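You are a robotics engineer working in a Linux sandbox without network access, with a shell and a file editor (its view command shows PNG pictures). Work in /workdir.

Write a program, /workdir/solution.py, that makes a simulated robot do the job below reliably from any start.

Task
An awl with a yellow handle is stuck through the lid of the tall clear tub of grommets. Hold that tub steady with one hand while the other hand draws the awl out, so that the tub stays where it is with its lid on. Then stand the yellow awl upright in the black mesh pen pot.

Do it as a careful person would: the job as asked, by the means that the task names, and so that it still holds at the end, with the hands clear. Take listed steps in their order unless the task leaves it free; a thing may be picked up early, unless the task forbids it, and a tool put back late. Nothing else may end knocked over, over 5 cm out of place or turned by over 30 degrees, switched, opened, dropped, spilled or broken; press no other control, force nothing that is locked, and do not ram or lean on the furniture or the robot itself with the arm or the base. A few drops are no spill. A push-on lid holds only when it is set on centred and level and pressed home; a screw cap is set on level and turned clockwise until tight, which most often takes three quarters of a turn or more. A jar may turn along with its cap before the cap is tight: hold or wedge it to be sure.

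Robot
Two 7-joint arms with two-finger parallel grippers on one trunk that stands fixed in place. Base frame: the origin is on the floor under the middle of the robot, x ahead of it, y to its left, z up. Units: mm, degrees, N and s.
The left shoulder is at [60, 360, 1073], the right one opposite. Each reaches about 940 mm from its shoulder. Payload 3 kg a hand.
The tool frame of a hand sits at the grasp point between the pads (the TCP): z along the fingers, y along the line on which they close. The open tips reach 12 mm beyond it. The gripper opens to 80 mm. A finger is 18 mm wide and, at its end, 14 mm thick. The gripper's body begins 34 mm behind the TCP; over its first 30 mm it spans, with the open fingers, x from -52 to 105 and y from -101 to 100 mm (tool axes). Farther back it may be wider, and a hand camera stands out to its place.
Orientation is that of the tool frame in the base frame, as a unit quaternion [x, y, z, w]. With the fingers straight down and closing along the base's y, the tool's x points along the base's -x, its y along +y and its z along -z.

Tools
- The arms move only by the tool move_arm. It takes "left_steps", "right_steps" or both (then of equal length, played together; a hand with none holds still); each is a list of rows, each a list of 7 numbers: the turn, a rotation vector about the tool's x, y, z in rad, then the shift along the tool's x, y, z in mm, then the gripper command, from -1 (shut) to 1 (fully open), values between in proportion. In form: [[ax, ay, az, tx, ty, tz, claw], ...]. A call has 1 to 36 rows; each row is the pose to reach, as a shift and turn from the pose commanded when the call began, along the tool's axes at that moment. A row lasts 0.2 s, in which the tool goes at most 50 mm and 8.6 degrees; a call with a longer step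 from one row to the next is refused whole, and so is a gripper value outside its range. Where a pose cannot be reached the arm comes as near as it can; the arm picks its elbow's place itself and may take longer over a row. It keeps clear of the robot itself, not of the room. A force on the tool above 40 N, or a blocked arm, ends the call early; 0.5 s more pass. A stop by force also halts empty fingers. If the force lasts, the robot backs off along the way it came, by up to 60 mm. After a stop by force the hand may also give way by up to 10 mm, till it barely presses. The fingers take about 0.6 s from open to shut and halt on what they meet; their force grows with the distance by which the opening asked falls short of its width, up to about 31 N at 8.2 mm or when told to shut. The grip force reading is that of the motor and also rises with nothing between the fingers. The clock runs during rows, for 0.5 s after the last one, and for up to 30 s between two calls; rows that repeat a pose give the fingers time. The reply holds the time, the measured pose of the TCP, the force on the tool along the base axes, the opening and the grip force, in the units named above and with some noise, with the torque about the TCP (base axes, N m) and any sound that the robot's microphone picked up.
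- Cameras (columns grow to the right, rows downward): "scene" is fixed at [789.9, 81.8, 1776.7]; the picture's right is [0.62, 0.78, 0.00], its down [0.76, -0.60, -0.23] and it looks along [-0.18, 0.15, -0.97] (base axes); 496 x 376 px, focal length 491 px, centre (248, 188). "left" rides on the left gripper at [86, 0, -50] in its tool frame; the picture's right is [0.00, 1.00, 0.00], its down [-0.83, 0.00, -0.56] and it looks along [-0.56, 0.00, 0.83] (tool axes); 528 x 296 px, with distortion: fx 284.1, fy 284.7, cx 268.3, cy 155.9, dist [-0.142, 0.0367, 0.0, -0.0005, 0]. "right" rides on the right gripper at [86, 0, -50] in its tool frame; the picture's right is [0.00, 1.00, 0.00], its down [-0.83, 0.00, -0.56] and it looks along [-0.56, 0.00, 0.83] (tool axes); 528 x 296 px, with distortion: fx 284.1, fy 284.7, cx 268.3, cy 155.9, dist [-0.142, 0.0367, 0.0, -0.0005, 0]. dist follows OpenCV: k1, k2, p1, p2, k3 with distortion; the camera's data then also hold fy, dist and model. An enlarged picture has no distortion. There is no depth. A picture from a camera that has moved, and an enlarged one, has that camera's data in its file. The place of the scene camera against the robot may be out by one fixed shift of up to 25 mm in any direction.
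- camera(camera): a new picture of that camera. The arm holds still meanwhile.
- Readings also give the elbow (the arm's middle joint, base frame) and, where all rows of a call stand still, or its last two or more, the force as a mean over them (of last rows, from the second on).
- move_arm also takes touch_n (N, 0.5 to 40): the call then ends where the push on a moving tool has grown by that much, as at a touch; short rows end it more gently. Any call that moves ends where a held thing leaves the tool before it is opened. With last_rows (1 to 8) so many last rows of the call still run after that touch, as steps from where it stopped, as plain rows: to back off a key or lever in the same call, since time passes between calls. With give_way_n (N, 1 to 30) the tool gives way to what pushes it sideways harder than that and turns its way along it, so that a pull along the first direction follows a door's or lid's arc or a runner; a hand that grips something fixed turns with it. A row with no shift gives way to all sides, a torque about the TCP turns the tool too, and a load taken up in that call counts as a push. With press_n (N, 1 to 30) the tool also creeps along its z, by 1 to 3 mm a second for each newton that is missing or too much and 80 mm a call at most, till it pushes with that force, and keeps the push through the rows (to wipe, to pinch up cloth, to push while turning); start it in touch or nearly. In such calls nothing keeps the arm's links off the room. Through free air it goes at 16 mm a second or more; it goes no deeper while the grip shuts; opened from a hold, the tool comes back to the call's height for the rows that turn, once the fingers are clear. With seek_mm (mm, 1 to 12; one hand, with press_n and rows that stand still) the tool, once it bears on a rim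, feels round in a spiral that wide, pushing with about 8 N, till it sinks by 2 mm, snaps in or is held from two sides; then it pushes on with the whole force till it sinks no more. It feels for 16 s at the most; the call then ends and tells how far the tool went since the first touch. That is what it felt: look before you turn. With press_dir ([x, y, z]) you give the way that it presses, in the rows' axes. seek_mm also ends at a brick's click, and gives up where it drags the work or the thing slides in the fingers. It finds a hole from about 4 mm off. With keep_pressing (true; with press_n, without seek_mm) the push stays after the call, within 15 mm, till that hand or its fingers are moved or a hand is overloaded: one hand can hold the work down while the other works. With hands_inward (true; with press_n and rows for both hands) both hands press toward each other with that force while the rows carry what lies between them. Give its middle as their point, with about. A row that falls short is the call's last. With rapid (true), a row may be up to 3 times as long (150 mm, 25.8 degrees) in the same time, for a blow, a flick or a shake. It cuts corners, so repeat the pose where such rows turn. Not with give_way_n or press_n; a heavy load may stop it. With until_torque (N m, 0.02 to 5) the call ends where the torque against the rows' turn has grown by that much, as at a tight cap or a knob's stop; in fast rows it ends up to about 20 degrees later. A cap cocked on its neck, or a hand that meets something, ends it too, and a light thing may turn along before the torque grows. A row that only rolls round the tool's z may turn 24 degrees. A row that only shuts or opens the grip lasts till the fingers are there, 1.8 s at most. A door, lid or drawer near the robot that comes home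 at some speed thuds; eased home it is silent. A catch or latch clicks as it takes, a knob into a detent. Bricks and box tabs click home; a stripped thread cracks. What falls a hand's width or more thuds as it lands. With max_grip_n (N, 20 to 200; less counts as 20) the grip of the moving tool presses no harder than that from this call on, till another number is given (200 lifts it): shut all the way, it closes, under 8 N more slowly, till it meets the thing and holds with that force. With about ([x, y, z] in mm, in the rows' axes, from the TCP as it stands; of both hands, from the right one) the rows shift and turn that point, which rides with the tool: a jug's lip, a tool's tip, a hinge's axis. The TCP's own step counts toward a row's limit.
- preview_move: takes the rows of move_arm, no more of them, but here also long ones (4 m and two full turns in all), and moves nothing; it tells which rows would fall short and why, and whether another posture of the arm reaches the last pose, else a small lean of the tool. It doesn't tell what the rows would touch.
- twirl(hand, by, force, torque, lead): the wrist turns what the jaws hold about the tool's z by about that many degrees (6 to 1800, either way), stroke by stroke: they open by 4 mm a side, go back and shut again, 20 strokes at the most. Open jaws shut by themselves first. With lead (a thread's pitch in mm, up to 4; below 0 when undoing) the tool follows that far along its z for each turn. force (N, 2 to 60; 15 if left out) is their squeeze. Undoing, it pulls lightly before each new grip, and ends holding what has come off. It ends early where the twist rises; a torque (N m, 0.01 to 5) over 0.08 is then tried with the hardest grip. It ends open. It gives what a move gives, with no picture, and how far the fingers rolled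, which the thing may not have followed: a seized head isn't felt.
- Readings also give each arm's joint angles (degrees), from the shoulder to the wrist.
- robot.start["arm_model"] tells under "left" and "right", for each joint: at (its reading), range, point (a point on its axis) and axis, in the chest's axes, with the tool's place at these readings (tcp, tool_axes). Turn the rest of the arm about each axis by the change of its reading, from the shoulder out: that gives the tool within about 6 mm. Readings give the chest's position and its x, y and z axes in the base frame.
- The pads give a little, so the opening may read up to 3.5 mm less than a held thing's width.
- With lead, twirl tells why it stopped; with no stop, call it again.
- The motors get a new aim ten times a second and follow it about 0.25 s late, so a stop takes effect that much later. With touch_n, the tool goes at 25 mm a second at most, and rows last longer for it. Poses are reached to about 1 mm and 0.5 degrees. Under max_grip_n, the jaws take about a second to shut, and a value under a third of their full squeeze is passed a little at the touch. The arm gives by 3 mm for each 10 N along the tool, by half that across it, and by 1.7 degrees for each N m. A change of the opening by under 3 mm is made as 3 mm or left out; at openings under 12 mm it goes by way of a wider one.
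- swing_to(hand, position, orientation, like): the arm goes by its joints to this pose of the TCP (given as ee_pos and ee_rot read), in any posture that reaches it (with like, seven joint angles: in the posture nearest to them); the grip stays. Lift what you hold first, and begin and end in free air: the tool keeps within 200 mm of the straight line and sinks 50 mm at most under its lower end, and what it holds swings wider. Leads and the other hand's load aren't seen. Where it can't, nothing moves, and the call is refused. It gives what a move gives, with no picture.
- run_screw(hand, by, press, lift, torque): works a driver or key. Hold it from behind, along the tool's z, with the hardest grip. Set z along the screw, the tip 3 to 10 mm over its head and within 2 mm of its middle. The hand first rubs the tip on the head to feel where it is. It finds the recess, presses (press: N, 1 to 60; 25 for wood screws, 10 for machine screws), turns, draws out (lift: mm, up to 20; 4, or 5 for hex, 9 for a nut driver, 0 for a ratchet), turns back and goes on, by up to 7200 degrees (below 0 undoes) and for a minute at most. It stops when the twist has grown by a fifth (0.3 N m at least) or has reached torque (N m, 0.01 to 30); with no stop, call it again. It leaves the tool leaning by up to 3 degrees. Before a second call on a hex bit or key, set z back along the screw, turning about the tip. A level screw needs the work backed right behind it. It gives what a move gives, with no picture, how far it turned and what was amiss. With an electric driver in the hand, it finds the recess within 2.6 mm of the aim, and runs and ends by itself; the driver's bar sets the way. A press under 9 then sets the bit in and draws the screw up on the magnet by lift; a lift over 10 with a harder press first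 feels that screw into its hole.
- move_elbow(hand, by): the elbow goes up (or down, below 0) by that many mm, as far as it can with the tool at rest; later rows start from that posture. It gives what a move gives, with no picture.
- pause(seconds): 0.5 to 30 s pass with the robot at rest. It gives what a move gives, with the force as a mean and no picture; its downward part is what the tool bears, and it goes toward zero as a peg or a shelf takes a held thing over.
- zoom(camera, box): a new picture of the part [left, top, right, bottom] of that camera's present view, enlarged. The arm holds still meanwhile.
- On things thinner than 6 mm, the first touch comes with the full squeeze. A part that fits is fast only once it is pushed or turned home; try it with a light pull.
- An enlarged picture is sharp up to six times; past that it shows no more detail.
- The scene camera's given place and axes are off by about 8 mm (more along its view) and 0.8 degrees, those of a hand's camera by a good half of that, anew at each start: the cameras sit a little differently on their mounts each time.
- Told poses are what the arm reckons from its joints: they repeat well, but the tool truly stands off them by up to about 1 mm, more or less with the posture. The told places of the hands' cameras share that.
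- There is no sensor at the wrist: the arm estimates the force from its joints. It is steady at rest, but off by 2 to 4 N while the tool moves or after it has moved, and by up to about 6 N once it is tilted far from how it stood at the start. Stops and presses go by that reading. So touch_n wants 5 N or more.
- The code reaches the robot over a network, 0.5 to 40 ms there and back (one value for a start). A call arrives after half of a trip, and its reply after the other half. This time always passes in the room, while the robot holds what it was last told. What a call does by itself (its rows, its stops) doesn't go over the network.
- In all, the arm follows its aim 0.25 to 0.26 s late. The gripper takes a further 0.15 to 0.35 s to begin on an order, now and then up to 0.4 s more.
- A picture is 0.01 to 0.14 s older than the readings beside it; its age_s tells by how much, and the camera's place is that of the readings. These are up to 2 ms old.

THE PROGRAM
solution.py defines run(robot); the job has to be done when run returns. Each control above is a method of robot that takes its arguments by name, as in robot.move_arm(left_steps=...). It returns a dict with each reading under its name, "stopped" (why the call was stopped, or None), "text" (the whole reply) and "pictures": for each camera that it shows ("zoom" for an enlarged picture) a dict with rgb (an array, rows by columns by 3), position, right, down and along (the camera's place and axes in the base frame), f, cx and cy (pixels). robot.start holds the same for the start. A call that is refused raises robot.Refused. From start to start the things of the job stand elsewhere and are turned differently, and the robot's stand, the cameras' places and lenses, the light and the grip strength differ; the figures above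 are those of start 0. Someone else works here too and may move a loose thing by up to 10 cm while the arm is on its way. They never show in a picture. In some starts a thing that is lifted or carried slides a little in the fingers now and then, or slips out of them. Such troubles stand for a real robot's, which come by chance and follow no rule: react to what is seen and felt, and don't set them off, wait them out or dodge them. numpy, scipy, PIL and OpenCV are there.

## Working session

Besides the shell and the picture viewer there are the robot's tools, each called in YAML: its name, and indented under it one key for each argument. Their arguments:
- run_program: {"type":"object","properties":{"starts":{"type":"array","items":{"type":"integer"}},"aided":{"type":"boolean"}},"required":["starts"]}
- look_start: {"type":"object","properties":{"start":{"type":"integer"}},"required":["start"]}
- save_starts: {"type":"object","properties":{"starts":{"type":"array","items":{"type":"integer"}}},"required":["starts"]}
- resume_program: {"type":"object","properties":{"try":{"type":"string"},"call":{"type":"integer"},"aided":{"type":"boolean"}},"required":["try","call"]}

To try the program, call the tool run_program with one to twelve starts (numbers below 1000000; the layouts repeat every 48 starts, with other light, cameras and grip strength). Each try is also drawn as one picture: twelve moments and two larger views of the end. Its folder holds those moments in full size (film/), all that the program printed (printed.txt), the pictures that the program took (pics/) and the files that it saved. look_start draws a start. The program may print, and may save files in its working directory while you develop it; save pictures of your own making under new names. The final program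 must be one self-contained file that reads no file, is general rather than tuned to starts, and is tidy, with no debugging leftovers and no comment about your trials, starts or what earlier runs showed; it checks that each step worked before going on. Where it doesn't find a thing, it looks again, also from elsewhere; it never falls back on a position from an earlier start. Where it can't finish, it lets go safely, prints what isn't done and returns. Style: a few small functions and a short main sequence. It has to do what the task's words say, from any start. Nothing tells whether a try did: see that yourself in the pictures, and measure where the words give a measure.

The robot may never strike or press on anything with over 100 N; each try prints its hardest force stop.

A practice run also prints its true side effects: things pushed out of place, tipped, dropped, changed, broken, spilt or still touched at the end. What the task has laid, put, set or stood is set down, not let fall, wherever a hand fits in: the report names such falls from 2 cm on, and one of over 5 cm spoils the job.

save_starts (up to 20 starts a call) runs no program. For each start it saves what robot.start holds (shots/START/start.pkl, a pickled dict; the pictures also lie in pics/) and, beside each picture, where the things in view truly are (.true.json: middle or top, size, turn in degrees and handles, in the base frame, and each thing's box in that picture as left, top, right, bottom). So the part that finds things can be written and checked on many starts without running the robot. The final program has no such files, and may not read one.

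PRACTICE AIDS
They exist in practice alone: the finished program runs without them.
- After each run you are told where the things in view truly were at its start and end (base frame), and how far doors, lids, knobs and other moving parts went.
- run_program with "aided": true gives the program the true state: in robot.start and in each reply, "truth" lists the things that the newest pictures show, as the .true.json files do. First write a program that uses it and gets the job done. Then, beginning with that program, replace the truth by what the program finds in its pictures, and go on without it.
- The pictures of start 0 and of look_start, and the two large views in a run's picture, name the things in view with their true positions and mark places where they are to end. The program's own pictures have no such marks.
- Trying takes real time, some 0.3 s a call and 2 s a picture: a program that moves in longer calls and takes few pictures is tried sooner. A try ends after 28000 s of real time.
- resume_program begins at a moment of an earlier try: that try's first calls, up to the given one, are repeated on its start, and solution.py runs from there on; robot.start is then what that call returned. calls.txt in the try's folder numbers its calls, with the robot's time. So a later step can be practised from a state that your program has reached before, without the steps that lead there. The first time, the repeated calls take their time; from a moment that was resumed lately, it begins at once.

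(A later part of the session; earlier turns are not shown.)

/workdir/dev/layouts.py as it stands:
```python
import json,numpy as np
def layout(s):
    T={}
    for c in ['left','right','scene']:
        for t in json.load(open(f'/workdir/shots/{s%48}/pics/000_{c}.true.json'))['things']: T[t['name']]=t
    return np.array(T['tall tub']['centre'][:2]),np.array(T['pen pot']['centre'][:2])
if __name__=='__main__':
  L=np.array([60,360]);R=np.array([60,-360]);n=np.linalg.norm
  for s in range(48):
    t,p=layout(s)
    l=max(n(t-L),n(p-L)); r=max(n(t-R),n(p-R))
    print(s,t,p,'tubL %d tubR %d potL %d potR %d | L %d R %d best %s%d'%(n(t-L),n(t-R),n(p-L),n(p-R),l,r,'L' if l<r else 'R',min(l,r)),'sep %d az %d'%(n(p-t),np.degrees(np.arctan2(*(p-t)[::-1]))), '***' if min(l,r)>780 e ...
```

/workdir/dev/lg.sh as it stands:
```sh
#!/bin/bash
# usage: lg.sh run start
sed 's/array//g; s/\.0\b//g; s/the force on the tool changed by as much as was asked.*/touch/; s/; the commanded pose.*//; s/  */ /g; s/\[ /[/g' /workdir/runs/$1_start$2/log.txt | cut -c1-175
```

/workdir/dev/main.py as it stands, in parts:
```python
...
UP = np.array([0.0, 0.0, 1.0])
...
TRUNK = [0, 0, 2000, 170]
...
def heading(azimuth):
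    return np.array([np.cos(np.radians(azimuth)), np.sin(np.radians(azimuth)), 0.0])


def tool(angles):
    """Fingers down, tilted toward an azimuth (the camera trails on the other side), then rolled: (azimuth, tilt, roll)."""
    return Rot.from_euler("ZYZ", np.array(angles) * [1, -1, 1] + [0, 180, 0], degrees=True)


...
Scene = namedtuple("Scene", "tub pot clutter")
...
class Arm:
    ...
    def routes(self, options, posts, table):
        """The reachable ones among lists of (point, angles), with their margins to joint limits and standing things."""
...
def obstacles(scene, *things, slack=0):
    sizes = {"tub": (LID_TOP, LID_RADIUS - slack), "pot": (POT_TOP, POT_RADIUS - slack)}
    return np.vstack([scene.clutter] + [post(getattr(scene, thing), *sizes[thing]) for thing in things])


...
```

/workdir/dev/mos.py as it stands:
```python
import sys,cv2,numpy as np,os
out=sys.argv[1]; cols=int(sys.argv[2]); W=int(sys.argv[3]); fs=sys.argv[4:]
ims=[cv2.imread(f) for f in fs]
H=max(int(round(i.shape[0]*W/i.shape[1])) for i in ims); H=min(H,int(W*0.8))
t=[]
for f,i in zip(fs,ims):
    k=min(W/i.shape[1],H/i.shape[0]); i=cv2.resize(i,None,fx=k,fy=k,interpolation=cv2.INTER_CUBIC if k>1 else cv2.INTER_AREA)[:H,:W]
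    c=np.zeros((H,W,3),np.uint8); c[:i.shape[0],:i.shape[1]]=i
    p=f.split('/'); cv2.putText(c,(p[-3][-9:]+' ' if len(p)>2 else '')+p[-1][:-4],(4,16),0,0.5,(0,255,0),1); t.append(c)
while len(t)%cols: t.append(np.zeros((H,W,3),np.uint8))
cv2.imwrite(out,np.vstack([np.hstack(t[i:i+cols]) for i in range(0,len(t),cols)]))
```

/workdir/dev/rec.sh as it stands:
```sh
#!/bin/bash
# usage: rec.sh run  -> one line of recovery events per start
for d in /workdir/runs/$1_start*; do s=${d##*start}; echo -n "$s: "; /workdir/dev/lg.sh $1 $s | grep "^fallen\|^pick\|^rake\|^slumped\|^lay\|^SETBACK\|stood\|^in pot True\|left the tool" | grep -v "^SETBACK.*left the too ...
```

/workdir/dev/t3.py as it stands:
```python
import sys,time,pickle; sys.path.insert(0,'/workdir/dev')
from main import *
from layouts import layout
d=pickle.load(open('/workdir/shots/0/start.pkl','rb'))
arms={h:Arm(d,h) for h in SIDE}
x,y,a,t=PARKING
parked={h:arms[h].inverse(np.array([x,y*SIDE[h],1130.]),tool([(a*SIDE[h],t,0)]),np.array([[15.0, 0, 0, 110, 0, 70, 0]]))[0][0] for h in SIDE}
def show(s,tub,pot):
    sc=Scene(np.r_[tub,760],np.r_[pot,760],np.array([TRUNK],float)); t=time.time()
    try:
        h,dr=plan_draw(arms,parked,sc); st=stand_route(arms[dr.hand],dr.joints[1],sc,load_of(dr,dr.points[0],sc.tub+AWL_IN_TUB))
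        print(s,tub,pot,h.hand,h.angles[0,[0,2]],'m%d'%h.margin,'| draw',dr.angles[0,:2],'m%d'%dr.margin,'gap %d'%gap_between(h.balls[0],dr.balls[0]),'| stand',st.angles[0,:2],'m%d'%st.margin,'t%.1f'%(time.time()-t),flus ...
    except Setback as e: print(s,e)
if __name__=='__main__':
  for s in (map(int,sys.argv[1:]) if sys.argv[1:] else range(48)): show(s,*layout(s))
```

```bash
cd /workdir; sed -i 's/\\|^in pot True//; s/; s\/^in pot True.\*\/OK\///' dev/rec.sh; cat > dev/t18.py <<'EOF'
import sys,time; sys.path.insert(0,'/workdir/dev')
from t3 import *
CASES=[((602,34),(577,228),(611,80),152),((701,30),(831,226),(792,76),144),((544,-200),(575,-55),(498,-147),84),
((651,11),(673,199),(615,66),36),((657,0),(741,163),(738,49),134),((650,-266),(486,-176),(571,-216),150)]
def case(c):
    t,p,m,az=c; return Scene(np.r_[t,760.],np.r_[p,760.],np.array([TRUNK],float)),np.r_[m,765.5]+np.outer([-55.5,55.5],heading(az))
if __name__=='__main__':
  for c in CASES:
    sc,awl=case(c); posts=obstacles(sc,'tub','pot',slack=5); print(c)
    for dist in (0,15,35,60,85,108):
        spot=awl[0]+dist/111*(awl[1]-awl[0])-5.5*UP; opts=[]
        for az,tilt in itertools.product(range(0,360,15),(-50,-35,-20,0,20)):
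            tcp=spot-tool((az,tilt,0)).apply([9*np.sign(tilt),0,12]); opts.append([(tcp+h*UP,(az,tilt,0)) for h in (0,125,200)])
        rs=[r for a in arms.values() for r in a.routes(opts,posts,760)]
        print('  ',dist,len(rs),sorted({(r.hand[0],int(r.angles[0,0]),int(r.angles[0,1]),int(r.margin)) for r in rs},key=lambda k:-k[3])[:5])
EOF
cd /tmp; python3 /workdir/dev/t18.py
```

```text
((602, 34), (577, 228), (611, 80), 152)
   0 0 []
   15 0 []
   35 0 []
   60 0 []
   85 0 []
   108 0 []
((701, 30), (831, 226), (792, 76), 144)
   0 3 [('l', 330, 20, 11), ('l', 330, 20, 7)]
   15 0 []
   35 0 []
   60 2 [('l', 165, 0, 5)]
   85 3 [('l', 270, 20, 6)]
   108 10 [('l', 195, 20, 10), ('l', 270, 20, 7), ('l', 210, 20, 6), ('l', 285, 20, 5)]
((544, -200), (575, -55), (498, -147), 84)
   0 0 []
   15 0 []
   35 0 []
   60 3 [('r', 150, -50, 6), ('l', 150, -50, 6)]
   85 17 [('l', 165, -50, 17), ('l', 150, -50, 13), ('r', 150, -50, 13), ('l', 180, -50, 12), ('r', 165, -50, 12)]
   108 20 [('l', 165, -50, 17), ('r', 165, -50, 17), ('r', 165, -35, 14), ('l', 165, -35, 14), ('l', 180, -50, 12)]
((651, 11), (673, 199), (615, 66), 36)
   0 24 [('r', 165, -50, 26), ('l', 165, -50, 26), ('l', 180, -50, 24), ('r', 150, -50, 24), ('r', 180, -50, 24)]
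   15 18 [('r', 165, -50, 18), ('r', 150, -50, 18), ('l', 165, -50, 18), ('r', 135, -50, 14), ('l', 135, -50, 14)]
   35 10 [('r', 135, -50, 11), ('l', 135, -50, 11), ('r', 150, -50, 10), ('r', 165, -50, 5), ('l', 165, -50, 5)]
   60 0 []
   85 0 []
   108 0 []
((657, 0), (741, 163), (738, 49), 134)
   0 18 [('l', 315, 0, 12), ('l', 225, 0, 11), ('l', 210, 0, 11), ('l', 165, 0, 10), ('l', 195, 0, 10)]
   15 20 [('l', 240, 20, 15), ('l', 165, 0, 11), ('l', 210, 0, 10), ('l', 225, 0, 10), ('l', 150, 0, 10)]
   35 4 [('l', 240, 20, 15), ('l', 240, 0, 10)]
   60 0 []
   85 0 []
   108 5 [('r', 285, 0, 5), ('l', 285, 0, 5)]
((650, -266), (486, -176), (571, -216), 150)
   0 0 []
   15 0 []
   35 0 []
   60 0 []
   85 0 []
   108 0 []
```

```bash
cd /workdir; python3 - <<'EOF'
import glob
fs=sorted(glob.glob('runs/038_start64/pics/*.png'),key=lambda f:int(f.split('/')[-1].split('_')[0]))
open('/tmp/l.txt','w').write(' '.join(fs[-10:-8]))
EOF
python3 dev/mos.py /tmp/a.png 2 700 $(cat /tmp/l.txt)
```

```text
(no output)
```

View /tmp/a.png

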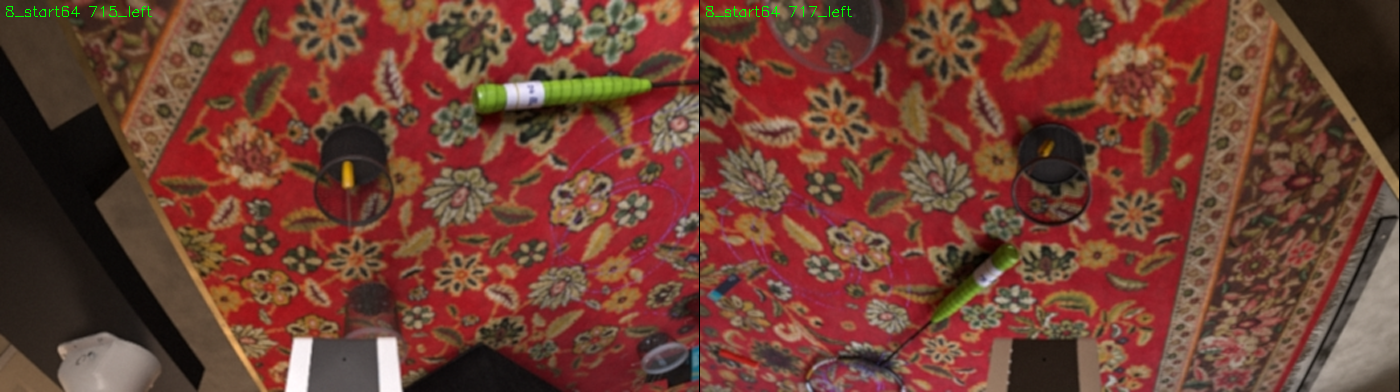

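```bash
cd /workdir; wc -l dev/main.py; cat dev/main.py | sed -n 1,420p
```

```text
794 dev/main.py
"""Hold the tub of grommets, draw the awl out of its lid and stand the awl in the pen pot."""
import contextlib
import itertools
from collections import namedtuple

import cv2
import numpy as np
from scipy.optimize import least_squares
from scipy.spatial.distance import cdist
from scipy.spatial.transform import Rotation as Rot

UP = np.array([0.0, 0.0, 1.0])
SIDE = {"left": 1, "right": -1}
OTHER = {"left": "right", "right": "left"}

# Sizes in mm; heights count from the table.
TABLE_GUESS = 760
LID_TOP, LID_RADIUS = 106, 49
POT_TOP, POT_RADIUS, POT_FLOOR = 98, 40, 5
AWL_LENGTH, HANDLE_LENGTH, HANDLE_WIDTH = 111, 40, 11
AWL_IN_TUB = np.outer([4 + AWL_LENGTH, 4], UP)
LIFT, PULL = 125, 80
LEAN, SLUMP = 11, 38
TRUNK = [0, 0, 2000, 170]

# How things look: (colour, height, inner radius, outer radius, weight) of level rings on one axis.
Look = namedtuple("Look", "name least rings")
HANDLE = Look("awl", 0.5, [("yellow", height, 0, 4, 0.625) for height in (117, 105, 92, 80)] + [("yellow", 110, 12, 20, -1.5)])
TUB = Look("tub", 0.6, HANDLE.rings + [("grey", 20, 0, 32, 0.3)])
POT = Look("pen pot", 0.28, [("grey", 5, 0, 37, 0.6), ("grey", 5, 42, 50, -0.6), ("grey", 97, 37, 40, 1),
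                            ("grey", 97, 42, 45, -0.5), ("grey", 97, 32, 35, -0.5)])
CLUTTER = Look("clutter", 0.4, [("black", 0, 0, 60, 1)])

# Viewpoints of the left hand (x, y, azimuth, tilt); the right hand mirrors them.
VIEWPOINTS = [(620, 280, -65, -5), (650, 300, 0, 0), (600, 220, 35, -30), (450, 250, 0, 0)]
PARKING = (380, 560, 32, 0)
VIEW_HEIGHT, WAIT_HEIGHT, CARRY_HEIGHT = 370, 300, 245
ROUNDS = 24


def log(*a):  # DEBUG
    print(*a, file=open("log.txt", "a"))  # DEBUG


class Setback(Exception):
    """A step did not work out, so the hands withdraw and the table is looked over again."""


class BadGrip(Setback):
    """The awl cannot be stood in the pot as it is held now."""


def heading(azimuth):
    return np.array([np.cos(np.radians(azimuth)), np.sin(np.radians(azimuth)), 0.0])


def tool(angles):
    """Fingers down, tilted toward an azimuth (the camera trails on the other side), then rolled: (azimuth, tilt, roll)."""
    return Rot.from_euler("ZYZ", np.array(angles) * [1, -1, 1] + [0, 180, 0], degrees=True)


# ---------------------------------------------------------------- seeing

class View:
    """A hand camera's picture, with the camera's mounting error taken out."""

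    def __init__(self, picture, hand, mount):
        self.picture, self.hand = picture, hand
        self.position, self.axes = self.pose(mount)
        red, green, blue = cv2.split(picture["rgb"].astype(np.float32))
        shade, steel = np.log(green + 10), 1.3 * np.log(blue + 10) - np.log(red + 10)
        self.colours = {
            "yellow": np.clip((green - blue) / (green + blue + 20), 0, 1) * np.clip((red - green) / (0.15 * green + 1), 0, 1),
            "grey": np.clip(1 - (red - blue) / (0.7 * max(np.percentile(red - blue, 80), 20)), 0, 1),
            "black": red < 0.4 * np.percentile(red, 80),
            "steel": steel - cv2.GaussianBlur(steel, (0, 0), 2),
            "pattern": shade - cv2.GaussianBlur(shade, (0, 0), 10)}

    def pose(self, mount):
        axes = np.c_[self.picture["right"], self.picture["down"], self.picture["along"]]
        return self.picture["position"] + axes @ mount[:3], axes @ Rot.from_rotvec(mount[3:], degrees=True).as_matrix()

    def plan(self, colour, points):
        """The colour seen at a grid of points; NaN outside the picture and behind the fingers."""
        c, ray = self.picture, (points - self.position) @ self.axes
        x, y = (ray[..., i] / np.maximum(ray[..., 2], 1e-3) for i in (0, 1))
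        r2, (k1, k2, p1, p2, k3) = x * x + y * y, c["dist"]
        gain = 1 + r2 * (k1 + r2 * (k2 + r2 * k3))
        u = c["cx"] - 0.5 + c["f"] * (x * gain + 2 * p1 * x * y + p2 * (r2 + 2 * x * x))
        v = c["cy"] - 0.5 + c["fy"] * (y * gain + 2 * p2 * x * y + p1 * (r2 + 2 * y * y))
        u[(r2 > 2) | (y > 0.28)] = -9
        return cv2.remap(np.float32(self.colours[colour]), np.float32(u), np.float32(v), cv2.INTER_LINEAR, borderValue=np.nan)


def grid(centre, half_x, half_y, step):
    x, y = np.meshgrid(np.arange(-half_x, half_x, step), np.arange(-half_y, half_y, step), indexing="ij")
    return centre + np.dstack([x, y, 0 * x])


def calibrate(views):
    """The cameras' mounting errors and the table's height that make the cloth's pattern agree in all views."""
    table, maps, matches = grid(np.array([650.0, 0, TABLE_GUESS]), 300, 550, 2), [], []
    for view in views:
        pattern = view.plan("pattern", table)
        maps.append((view, np.uint8(np.clip(128 + 100 * np.nan_to_num(pattern), 0, 255)),
                     cv2.erode(np.uint8(np.isfinite(pattern)), np.ones((25, 25)))))
    for (a, map_a, seen_a), (b, map_b, seen_b) in itertools.combinations(maps, 2):
        spots = cv2.goodFeaturesToTrack(map_a, 150, 0.1, 12, mask=seen_a & seen_b)
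        if spots is not None:
            twins, found, error = cv2.calcOpticalFlowPyrLK(map_a, map_b, spots, None, winSize=(21, 21), maxLevel=2)
            good = (found[:, 0] == 1) & (error[:, 0] < 20)
            matches.append([(v, (table[0, 0] + 2 * np.c_[p[good, 0, ::-1], np.zeros(good.sum())] - v.position) @ v.axes)
                            for v, p in ((a, spots), (b, twins))])

    def on_table(x, view, rays):
        position, axes = view.pose(x[:6] if view.hand == "left" else x[6:12])
        rays = rays @ axes.T
        return (position[:2] + rays[:, :2] * (TABLE_GUESS + x[12] - position[2]) / rays[:, 2:]).ravel()

    def misfit(x):
        return np.concatenate([on_table(x, *a) - on_table(x, *b) for a, b in matches] + [x / (([3] * 3 + [0.3] * 3) * 2 + [20])])

    x = least_squares(misfit, least_squares(misfit, np.zeros(13), loss="soft_l1").x, loss="cauchy", f_scale=1.5).x
    return {"left": x[:6], "right": x[6:12]}, TABLE_GUESS + x[12]


def likeness(views, look, places):
    """How much the views look as if the thing stood at each place of the grid."""
    step, total, count = places[1, 0, 0] - places[0, 0, 0], 0, 0
    for view in views:
        score, seen = 0, True
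        for colour, height, inner, outer, weight in look.rings:
            span = step * np.arange(-(outer // step) - 1, outer // step + 2)
            radius = np.hypot(span[:, None], span)
            ring = np.clip((outer - radius) / step + 0.5, 0, 1) * (np.clip((radius - inner) / step + 0.5, 0, 1) if inner else 1)
            plan = view.plan(colour, places + height * UP)
            share, value = (cv2.filter2D(m, -1, ring / ring.sum()) for m in (np.float32(np.isfinite(plan)), np.nan_to_num(plan)))
            score, seen = score + weight * value / np.maximum(share, 0.1), seen & (share > 0.75)
        total, count = total + seen * score, count + seen
    return total / (count + 0.5)


def find(views, look, near, within, taken=np.inf):
    """The point on the table under the thing, within reach of `near` and off a taken place; None if it is not there."""
    places = grid(near, within + 55, within + 55, 0.5 if within < 50 else 2)
    allowed = (np.linalg.norm(places - near, axis=2) <= within) & (np.linalg.norm(places - taken, axis=2) > 70)
    score = likeness(views, look, places) * allowed
    log("find", look.name, within, places.reshape(-1, 3)[score.argmax()].round(1), round(score.max(), 2))  # DEBUG
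    return places.reshape(-1, 3)[score.argmax()] if score.max() > look.least else None


def locate(views, look, *where):
    place = find(views, look, *where)
    if place is None:
        raise Setback(f"the {look.name} is not to be seen where it was looked for")
    return place


def gained(views, earlier, colour, points):
    """How much more of the colour the views show at these points than the earlier ones did."""
    now, then = (np.ma.masked_invalid([view.plan(colour, points) for view in group]).mean(0) for group in (views, earlier))
    return (now - then).filled(0)


def leaning(pot, azimuth, lean, off_centre):
    """The two ends of an awl that stands in the pot and passes the rim's height so far off centre, toward the azimuth."""
    along = tool((azimuth, -lean, 0)).apply(-UP)
    tip = pot + POT_TOP * UP + off_centre * heading(azimuth) - (POT_TOP - POT_FLOOR) * along / along[2]
    return tip + np.outer([AWL_LENGTH, 0], along)


def find_in_pot(views, earlier, pot):
    """Whether the awl's handle stands above the rim, and on which side; None unless all views show it in the pot."""
    fits = []
    for azimuth, (lean, off_centre, start) in itertools.product(range(0, 360, 4), ((LEAN, 30, 3), (20, 33, 3), (SLUMP, 36, 17))):
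        end, tip = leaning(pot, azimuth, lean, off_centre)
        part = end + np.outer(np.arange(start, start + 20, 3) / AWL_LENGTH, tip - end)
        fits.append((min(gained([view], earlier, "yellow", part[None]).mean() for view in views), lean < SLUMP, azimuth))
    score, upright, azimuth = max(fits)
    log("in pot", upright, azimuth, round(max(f[0] for f in fits if f[1]), 2), round(max(f[0] for f in fits if not f[1]), 2))  # DEBUG
    return (upright, azimuth) if score > 0.25 else None


def find_fallen(views, earlier, middle):
    """The awl's two ends, handle first, if it has come to lie on the table."""
    places = grid(middle + HANDLE_WIDTH / 2 * UP, 400, 700, 2)
    blob = cv2.GaussianBlur(gained(views, earlier, "yellow", places), (0, 0), 4)
    centres, fits = grid(places.reshape(-1, 3)[blob.argmax()], 10, 10, 1).reshape(-1, 1, 3), []
    for azimuth in range(0, 360, 2):
        ends, along = centres - HANDLE_LENGTH / 2 * heading(azimuth), np.outer(np.arange(1, 108, 2), heading(azimuth))
        handle = gained(views, earlier, "yellow", ends + along[:20]).mean(1)
        needle = gained(views, earlier, "steel", ends + along[22:] - 2 * UP).mean(1)
        best = (handle + needle).argmax()
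        fits.append((handle[best] + needle[best], handle[best], azimuth, ends[best, 0]))
    _, score, azimuth, end = max(fits)
    log("fallen", end, azimuth, round(score, 2), round(blob.max(), 2), "middle", (end + 55.5 * heading(azimuth)).round())  # DEBUG
    if score < 0.22:
        raise Setback("the awl is not to be seen")
    return end + np.outer([0, AWL_LENGTH], heading(azimuth))


# ---------------------------------------------------------------- planning

def lattice(xs, ys, zs):
    """A box as a cluster of small balls (x, y, z, radius)."""
    spans = (np.linspace(low + 3, high - 3, 2 + int((high - low) / 16)) for low, high in (xs, ys, zs))
    return [(*point, 5) for point in itertools.product(*spans)]


HAND = np.array(lattice((-20, 20), (-101, 101), (-110, -34)) + lattice((-52, -30), (-15, 15), (-82, -46))
                + lattice((-9, 9), (-35, 35), (-34, 12))
                + [(91, y, -67, 16) for y in (-8, 8)] + [(x, 0, -92, 14) for x in (35, 50, 65)]
                + [(0, 0, z, 48) for z in (-140, -170, -200, -250)] + [(-45, y, -130, 26) for y in (-45, 45)])
Scene = namedtuple("Scene", "tub pot clutter")
Load = namedtuple("Load", "hand slant tip")
Route = namedtuple("Route", "hand points angles joints margin balls")


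class Arm:
    """An arm's kinematics, for many postures at once."""

    def __init__(self, start, hand):
        model, chest = start["arm_model"][hand], np.array(start["chest position"])
        self.hand, self.zero, (self.low, self.high) = hand, np.array(model["at"]), np.array(model["range"]).T
        self.points, self.axes = model["point"] + chest, np.array(model["axis"])
        self.tcp, self.rotation = model["tcp"] + chest, Rot.from_matrix(np.array(model["tool_axes"]).T)

    def forward(self, joints):
        turn, shift, points, axes = Rot.identity(len(joints)), 0, [], []
        for point, axis, angle in zip(self.points, self.axes, (joints - self.zero).T):
            points.append(turn.apply(point) + shift)
            axes.append(turn.apply(axis))
            turn = turn * Rot.from_rotvec(np.outer(angle, axis), degrees=True)
            shift = points[-1] - turn.apply(point)
        return turn.apply(self.tcp) + shift, turn * self.rotation, np.stack(points, 1), np.stack(axes, 1)

    def inverse(self, positions, rotations, joints):
        """Joint angles near the given ones, and how many degrees they keep from the joints' limits."""
        for _ in range(30):
            tcp, rotation, points, axes = self.forward(joints)
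            error = np.c_[(positions - tcp) / 300, (rotations * rotation.inv()).as_rotvec()]
            jacobian = np.dstack([np.cross(axes, tcp[:, None] - points) / 300, axes])
            damped = jacobian.transpose(0, 2, 1) @ jacobian + 1e-3 * np.eye(6)
            step = np.degrees(jacobian @ np.linalg.solve(damped, error[..., None]))[..., 0]
            joints = joints + step / np.maximum(1, abs(step).max(1, keepdims=True) / 25)
            joints[:, 6] = (joints[:, 6] - self.low[6] + 16) % 360 + self.low[6] - 16
            joints = np.clip(joints, self.low - 16, self.high + 16)
        room = np.minimum(joints - self.low, self.high - joints) - [0, 0, 0, 22, 0, 0, 0]
        return joints, np.where(np.linalg.norm(error, axis=1) < 0.005, room.min(1), -99)

    def balls(self, joints):
        """Hand and forearm as balls (x, y, z, radius)."""
        tcp, rotation, points, axes = self.forward(joints[None])
        forearm = np.linspace(points[0, 4] - 35 * SIDE[self.hand] * axes[0, 5], points[0, 3], 7)
        return np.vstack([np.c_[tcp + rotation[0].apply(HAND[:, :3]), HAND[:, 3]], np.c_[forearm, np.full(7, 68)]])

    def routes(self, options, posts, table):
        """The reachable ones among lists of (point, angles), with their margins to joint limits and standing things."""
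        wrists, options = zip(*itertools.product((0, 130, -130), options))
        points, angles = np.array(options, float).transpose(2, 0, 1, 3)
        away = points[:, 0] - self.points[0]
        joints = np.array([[0, 30, 0, 100, wrist, 60, 0] for wrist in wrists], float)
        joints[:, 0] = np.degrees(np.arctan2(away[:, 1], away[:, 0])) * self.axes[0, 2]
        postures, room = [], 99
        for i in range(points.shape[1]):
            joints, left = self.inverse(points[:, i], tool(angles[:, i]), joints)
            postures.append(joints)
            room = np.minimum(room, left)
        routes = []
        for i in np.flatnonzero(room > 3):
            joints = np.array(postures)[:, i]
            balls = [self.balls(posture) for posture in joints]
            margin = min(2 * room[i], 90 - abs(joints[0, 2]), gap_to_posts(np.vstack(balls), posts), (balls[0][-7:, 2] - 68 - table).min())
            routes.append(Route(self.hand, points[i], angles[i], joints, margin, balls))
        return [route for route in routes if route.margin > 5]


def gap_to_posts(balls, posts):
    """The least distance from the balls to upright cylinders (x, y, top, radius)."""
    beside = np.maximum(cdist(balls[:, :2], posts[:, :2]) - posts[:, 3], 0)
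    return (np.hypot(beside, np.maximum(balls[:, 2:3] - posts[:, 2], 0)) - balls[:, 3:]).min()


def gap_between(a, b):
    return (cdist(a[:, :3], b[:, :3]) - a[:, 3:] - b[:, 3]).min()


def post(foot, height, radius):
    return [[*(foot + height * UP), radius]]


def from_above(end, over, azimuth, tilt):
    """Last pose first: the end of a reach, its beginning, and a lookout from which the camera sees the place."""
    lookout = over - (45 + 1.5 * tilt) * heading(azimuth)
    return [(end, (azimuth, tilt, 0)), (end + LIFT * UP, (azimuth, tilt, 0)), (lookout, (azimuth, tilt / 3, 0))]


def straight_down(end, angles, *further):
    return [(end + move, angles) for move in (0, LIFT * UP, 2 * LIFT * UP, *further)]


def hold_options(tub):
    """Ways to clasp the tub's top edge: the hand is rolled, one finger on the lid, the other on the wall."""
    for azimuth, roll in itertools.product(range(-110, 111, 5), (45, -45, 135, -135)):
        ahead, low_side = heading(azimuth), -np.sign(np.tan(np.radians(roll))) * heading(azimuth + 90)
        end = tub + (LID_TOP + 1) * UP - 44 * ahead + 9 * low_side
        yield [(end + up * UP - back * ahead, (azimuth, 72, roll)) for up, back in ((-8, 0), (0, 45), (120, 45), (200, 155))]


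def draw_options(tub):
    for azimuth, tilt in itertools.product(range(0, 360, 15), (0, -15, 15, -30, 30, -45, 45)):
        yield from_above(tub + (LID_TOP + 13) * UP, tub + WAIT_HEIGHT * UP, azimuth, tilt)


def pick_options(awl):
    """Ways to take the lying awl by the end of its handle, with the fingers slanting toward the needle."""
    azimuth = np.degrees(np.arctan2(*(awl[0] - awl[1])[1::-1]))
    for tilt in (-45, -30, -15):
        yield straight_down(awl[0] - 6 * heading(azimuth) + 10 * UP, (azimuth, tilt, 0))


def slumped_options(pot, azimuth):
    """Ways to reach into the pot for the handle of an awl that has slid down toward the azimuth."""
    for angles in ((azimuth, 12, 0), (azimuth + 180, -12, 0)):
        yield straight_down(pot + 13 * heading(azimuth) + 80 * UP, angles)


def rake_options(spot):
    """Ways to set the shut fingertips down just beyond a spot of the lying awl and pull it to the hand's side."""
    for azimuth, tilt in itertools.product(range(0, 360, 20), (-45, -20)):
        edge = spot - 8 * heading(azimuth) - HANDLE_WIDTH / 2 * UP
        yield straight_down(edge - tool((azimuth, tilt, 0)).apply([-9, 0, 12]), (azimuth, tilt, 0), PULL * heading(azimuth))


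def lay_options(scene, load):
    """Ways to lay the awl down as flat as the grip allows, in line with the foremost thing."""
    for y, azimuth in itertools.product(range(-400, 401, 50), (135, 180, 225)):
        tip = np.array([min(scene.tub[0], scene.pot[0]) + 60, y, scene.pot[2] + HANDLE_WIDTH / 2])
        angles = (azimuth, max(load.slant - 90, -55), 0)
        yield straight_down(tip - tool(angles).apply(load.tip), angles)


def stand_options(pot, load):
    """Ways to set the tip on the pot's floor so that the handle leans just a little against the rim."""
    for azimuth, lean in itertools.product(range(0, 360, 15), (LEAN, -LEAN)):
        tip, tilt = leaning(pot, azimuth + 180 * (lean > 0), LEAN, POT_RADIUS - 12)[1], lean + load.slant
        if abs(tilt) < max(45, abs(load.slant)):
            grasp = tip - tool((azimuth, tilt, 0)).apply(load.tip)
            yield from_above(grasp, pot + CARRY_HEIGHT * UP, azimuth, tilt)


def obstacles(scene, *things, slack=0):
    sizes = {"tub": (LID_TOP, LID_RADIUS - slack), "pot": (POT_TOP, POT_RADIUS - slack)}
    return np.vstack([scene.clutter] + [post(getattr(scene, thing), *sizes[thing]) for thing in things])


def stand_route(arm, joints, scene, load):
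    """A roomy way to the pot with the hand fairly upright and no wide turn from these joint angles."""
    routes = arm.routes(stand_options(scene.pot, load), obstacles(scene, "tub"), scene.pot[2])
    return max(routes, key=lambda r: min(r.margin, 20) - 0.3 * abs(r.angles[0, 1]) - 0.05 * abs(r.joints[2] - joints).max(), default=None)


def load_of(route, position, awl):
    """How the awl, given by its two ends, sits in the hand: its slant to the fingers and its tip in tool axes."""
    end, tip = tool(route.angles[0]).inv().apply(awl - position)
    return Load(route.hand, round(np.degrees(np.arctan2(tip[0] - end[0], tip[2] - end[2]))), tip)


def keep_apart(arm, parked, hold, draw):
    """Whether the holder can come in under the waiting drawer, and the drawer then come down beside it."""
    way_in = [arm.balls(joints) for joints in np.linspace(parked, hold.joints[-1], 6)]
    return (gap_between(hold.balls[0], draw.balls[0]) > 5 and gap_between(np.vstack(hold.balls), draw.balls[1]) > 15
            and all(gap_between(balls, draw.balls[-1]) > 25 for balls in hold.balls + way_in))


def plan_draw(arms, parked, scene):
    """Which hand holds the tub, and how, and how the other one takes the awl."""
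    posts, table, plans = obstacles(scene, "pot"), scene.tub[2], []
    for holder, drawer in OTHER.items():
        draws = arms[drawer].routes(draw_options(scene.tub), posts, table)
        loads = {d.angles[0, 1]: load_of(d, d.points[0], scene.tub + AWL_IN_TUB) for d in draws}
        stands = {tilt: stand_route(arms[drawer], parked[drawer], scene, load) for tilt, load in loads.items()}
        for hold, draw in itertools.product(arms[holder].routes(hold_options(scene.tub), posts, table), draws):
            azimuth, tilt, _ = draw.angles[0]
            if stands[tilt] and abs(heading(hold.angles[0, 0]) @ heading(azimuth)) > 0.4:
                margin = min(hold.margin, draw.margin)
                plans.append((min(margin, 25) + 0.03 * margin - 0.4 * abs(tilt), hold, draw))
    for _, hold, draw in sorted(plans, key=lambda plan: -plan[0]):
        if keep_apart(arms[hold.hand], parked[hold.hand], hold, draw):
            return hold, draw
    raise Setback("the tub and the pot cannot be reached together")


def plan_pick(arms, scene, awl, options, posts):
    """The best of these ways to take the awl with a grip that can also stand it in the pot; None if there is none."""
    picks = [pick for arm in arms.values() for pick in arm.routes(options, posts, scene.pot[2])]
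    for pick in sorted(picks, key=lambda r: 0.3 * r.angles[0, 1] - min(r.margin, 20) - 0.03 * r.margin):
        if stand_route(arms[pick.hand], pick.joints[1], scene, load_of(pick, pick.points[0], awl)):
            return pick
    return None


def openness(scene, route, index):
    """How good a place this point of the route is for the awl: clear of tub and pot, yet near the pot."""
    to_tub, to_pot = np.linalg.norm([scene.tub, scene.pot] - route.points[index], axis=1)
    return min(to_tub, to_pot, 240) - 0.2 * to_pot + min(route.margin, 20)


def plan_rake(arms, scene, awl):
    """How to pull the awl into the open, by its handle rather than its needle, and not toward the table's edge."""
    posts, foremost, plans = obstacles(scene, "tub", "pot", slack=5), min(scene.tub[0], scene.pot[0]) - 50, []
    for distance, arm in itertools.product((10, 25, 60, 95), arms.values()):
        for rake in arm.routes(rake_options(awl[0] + distance / AWL_LENGTH * (awl[1] - awl[0])), posts, scene.pot[2]):
            if rake.points[3, 0] > min(foremost, rake.points[0, 0]):
                plans.append((openness(scene, rake, 3) - 1.5 * distance, rake))
    if not plans:
        raise Setback("the awl lies where no hand gets at it")
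    return max(plans, key=lambda plan: plan[0])[1]
```

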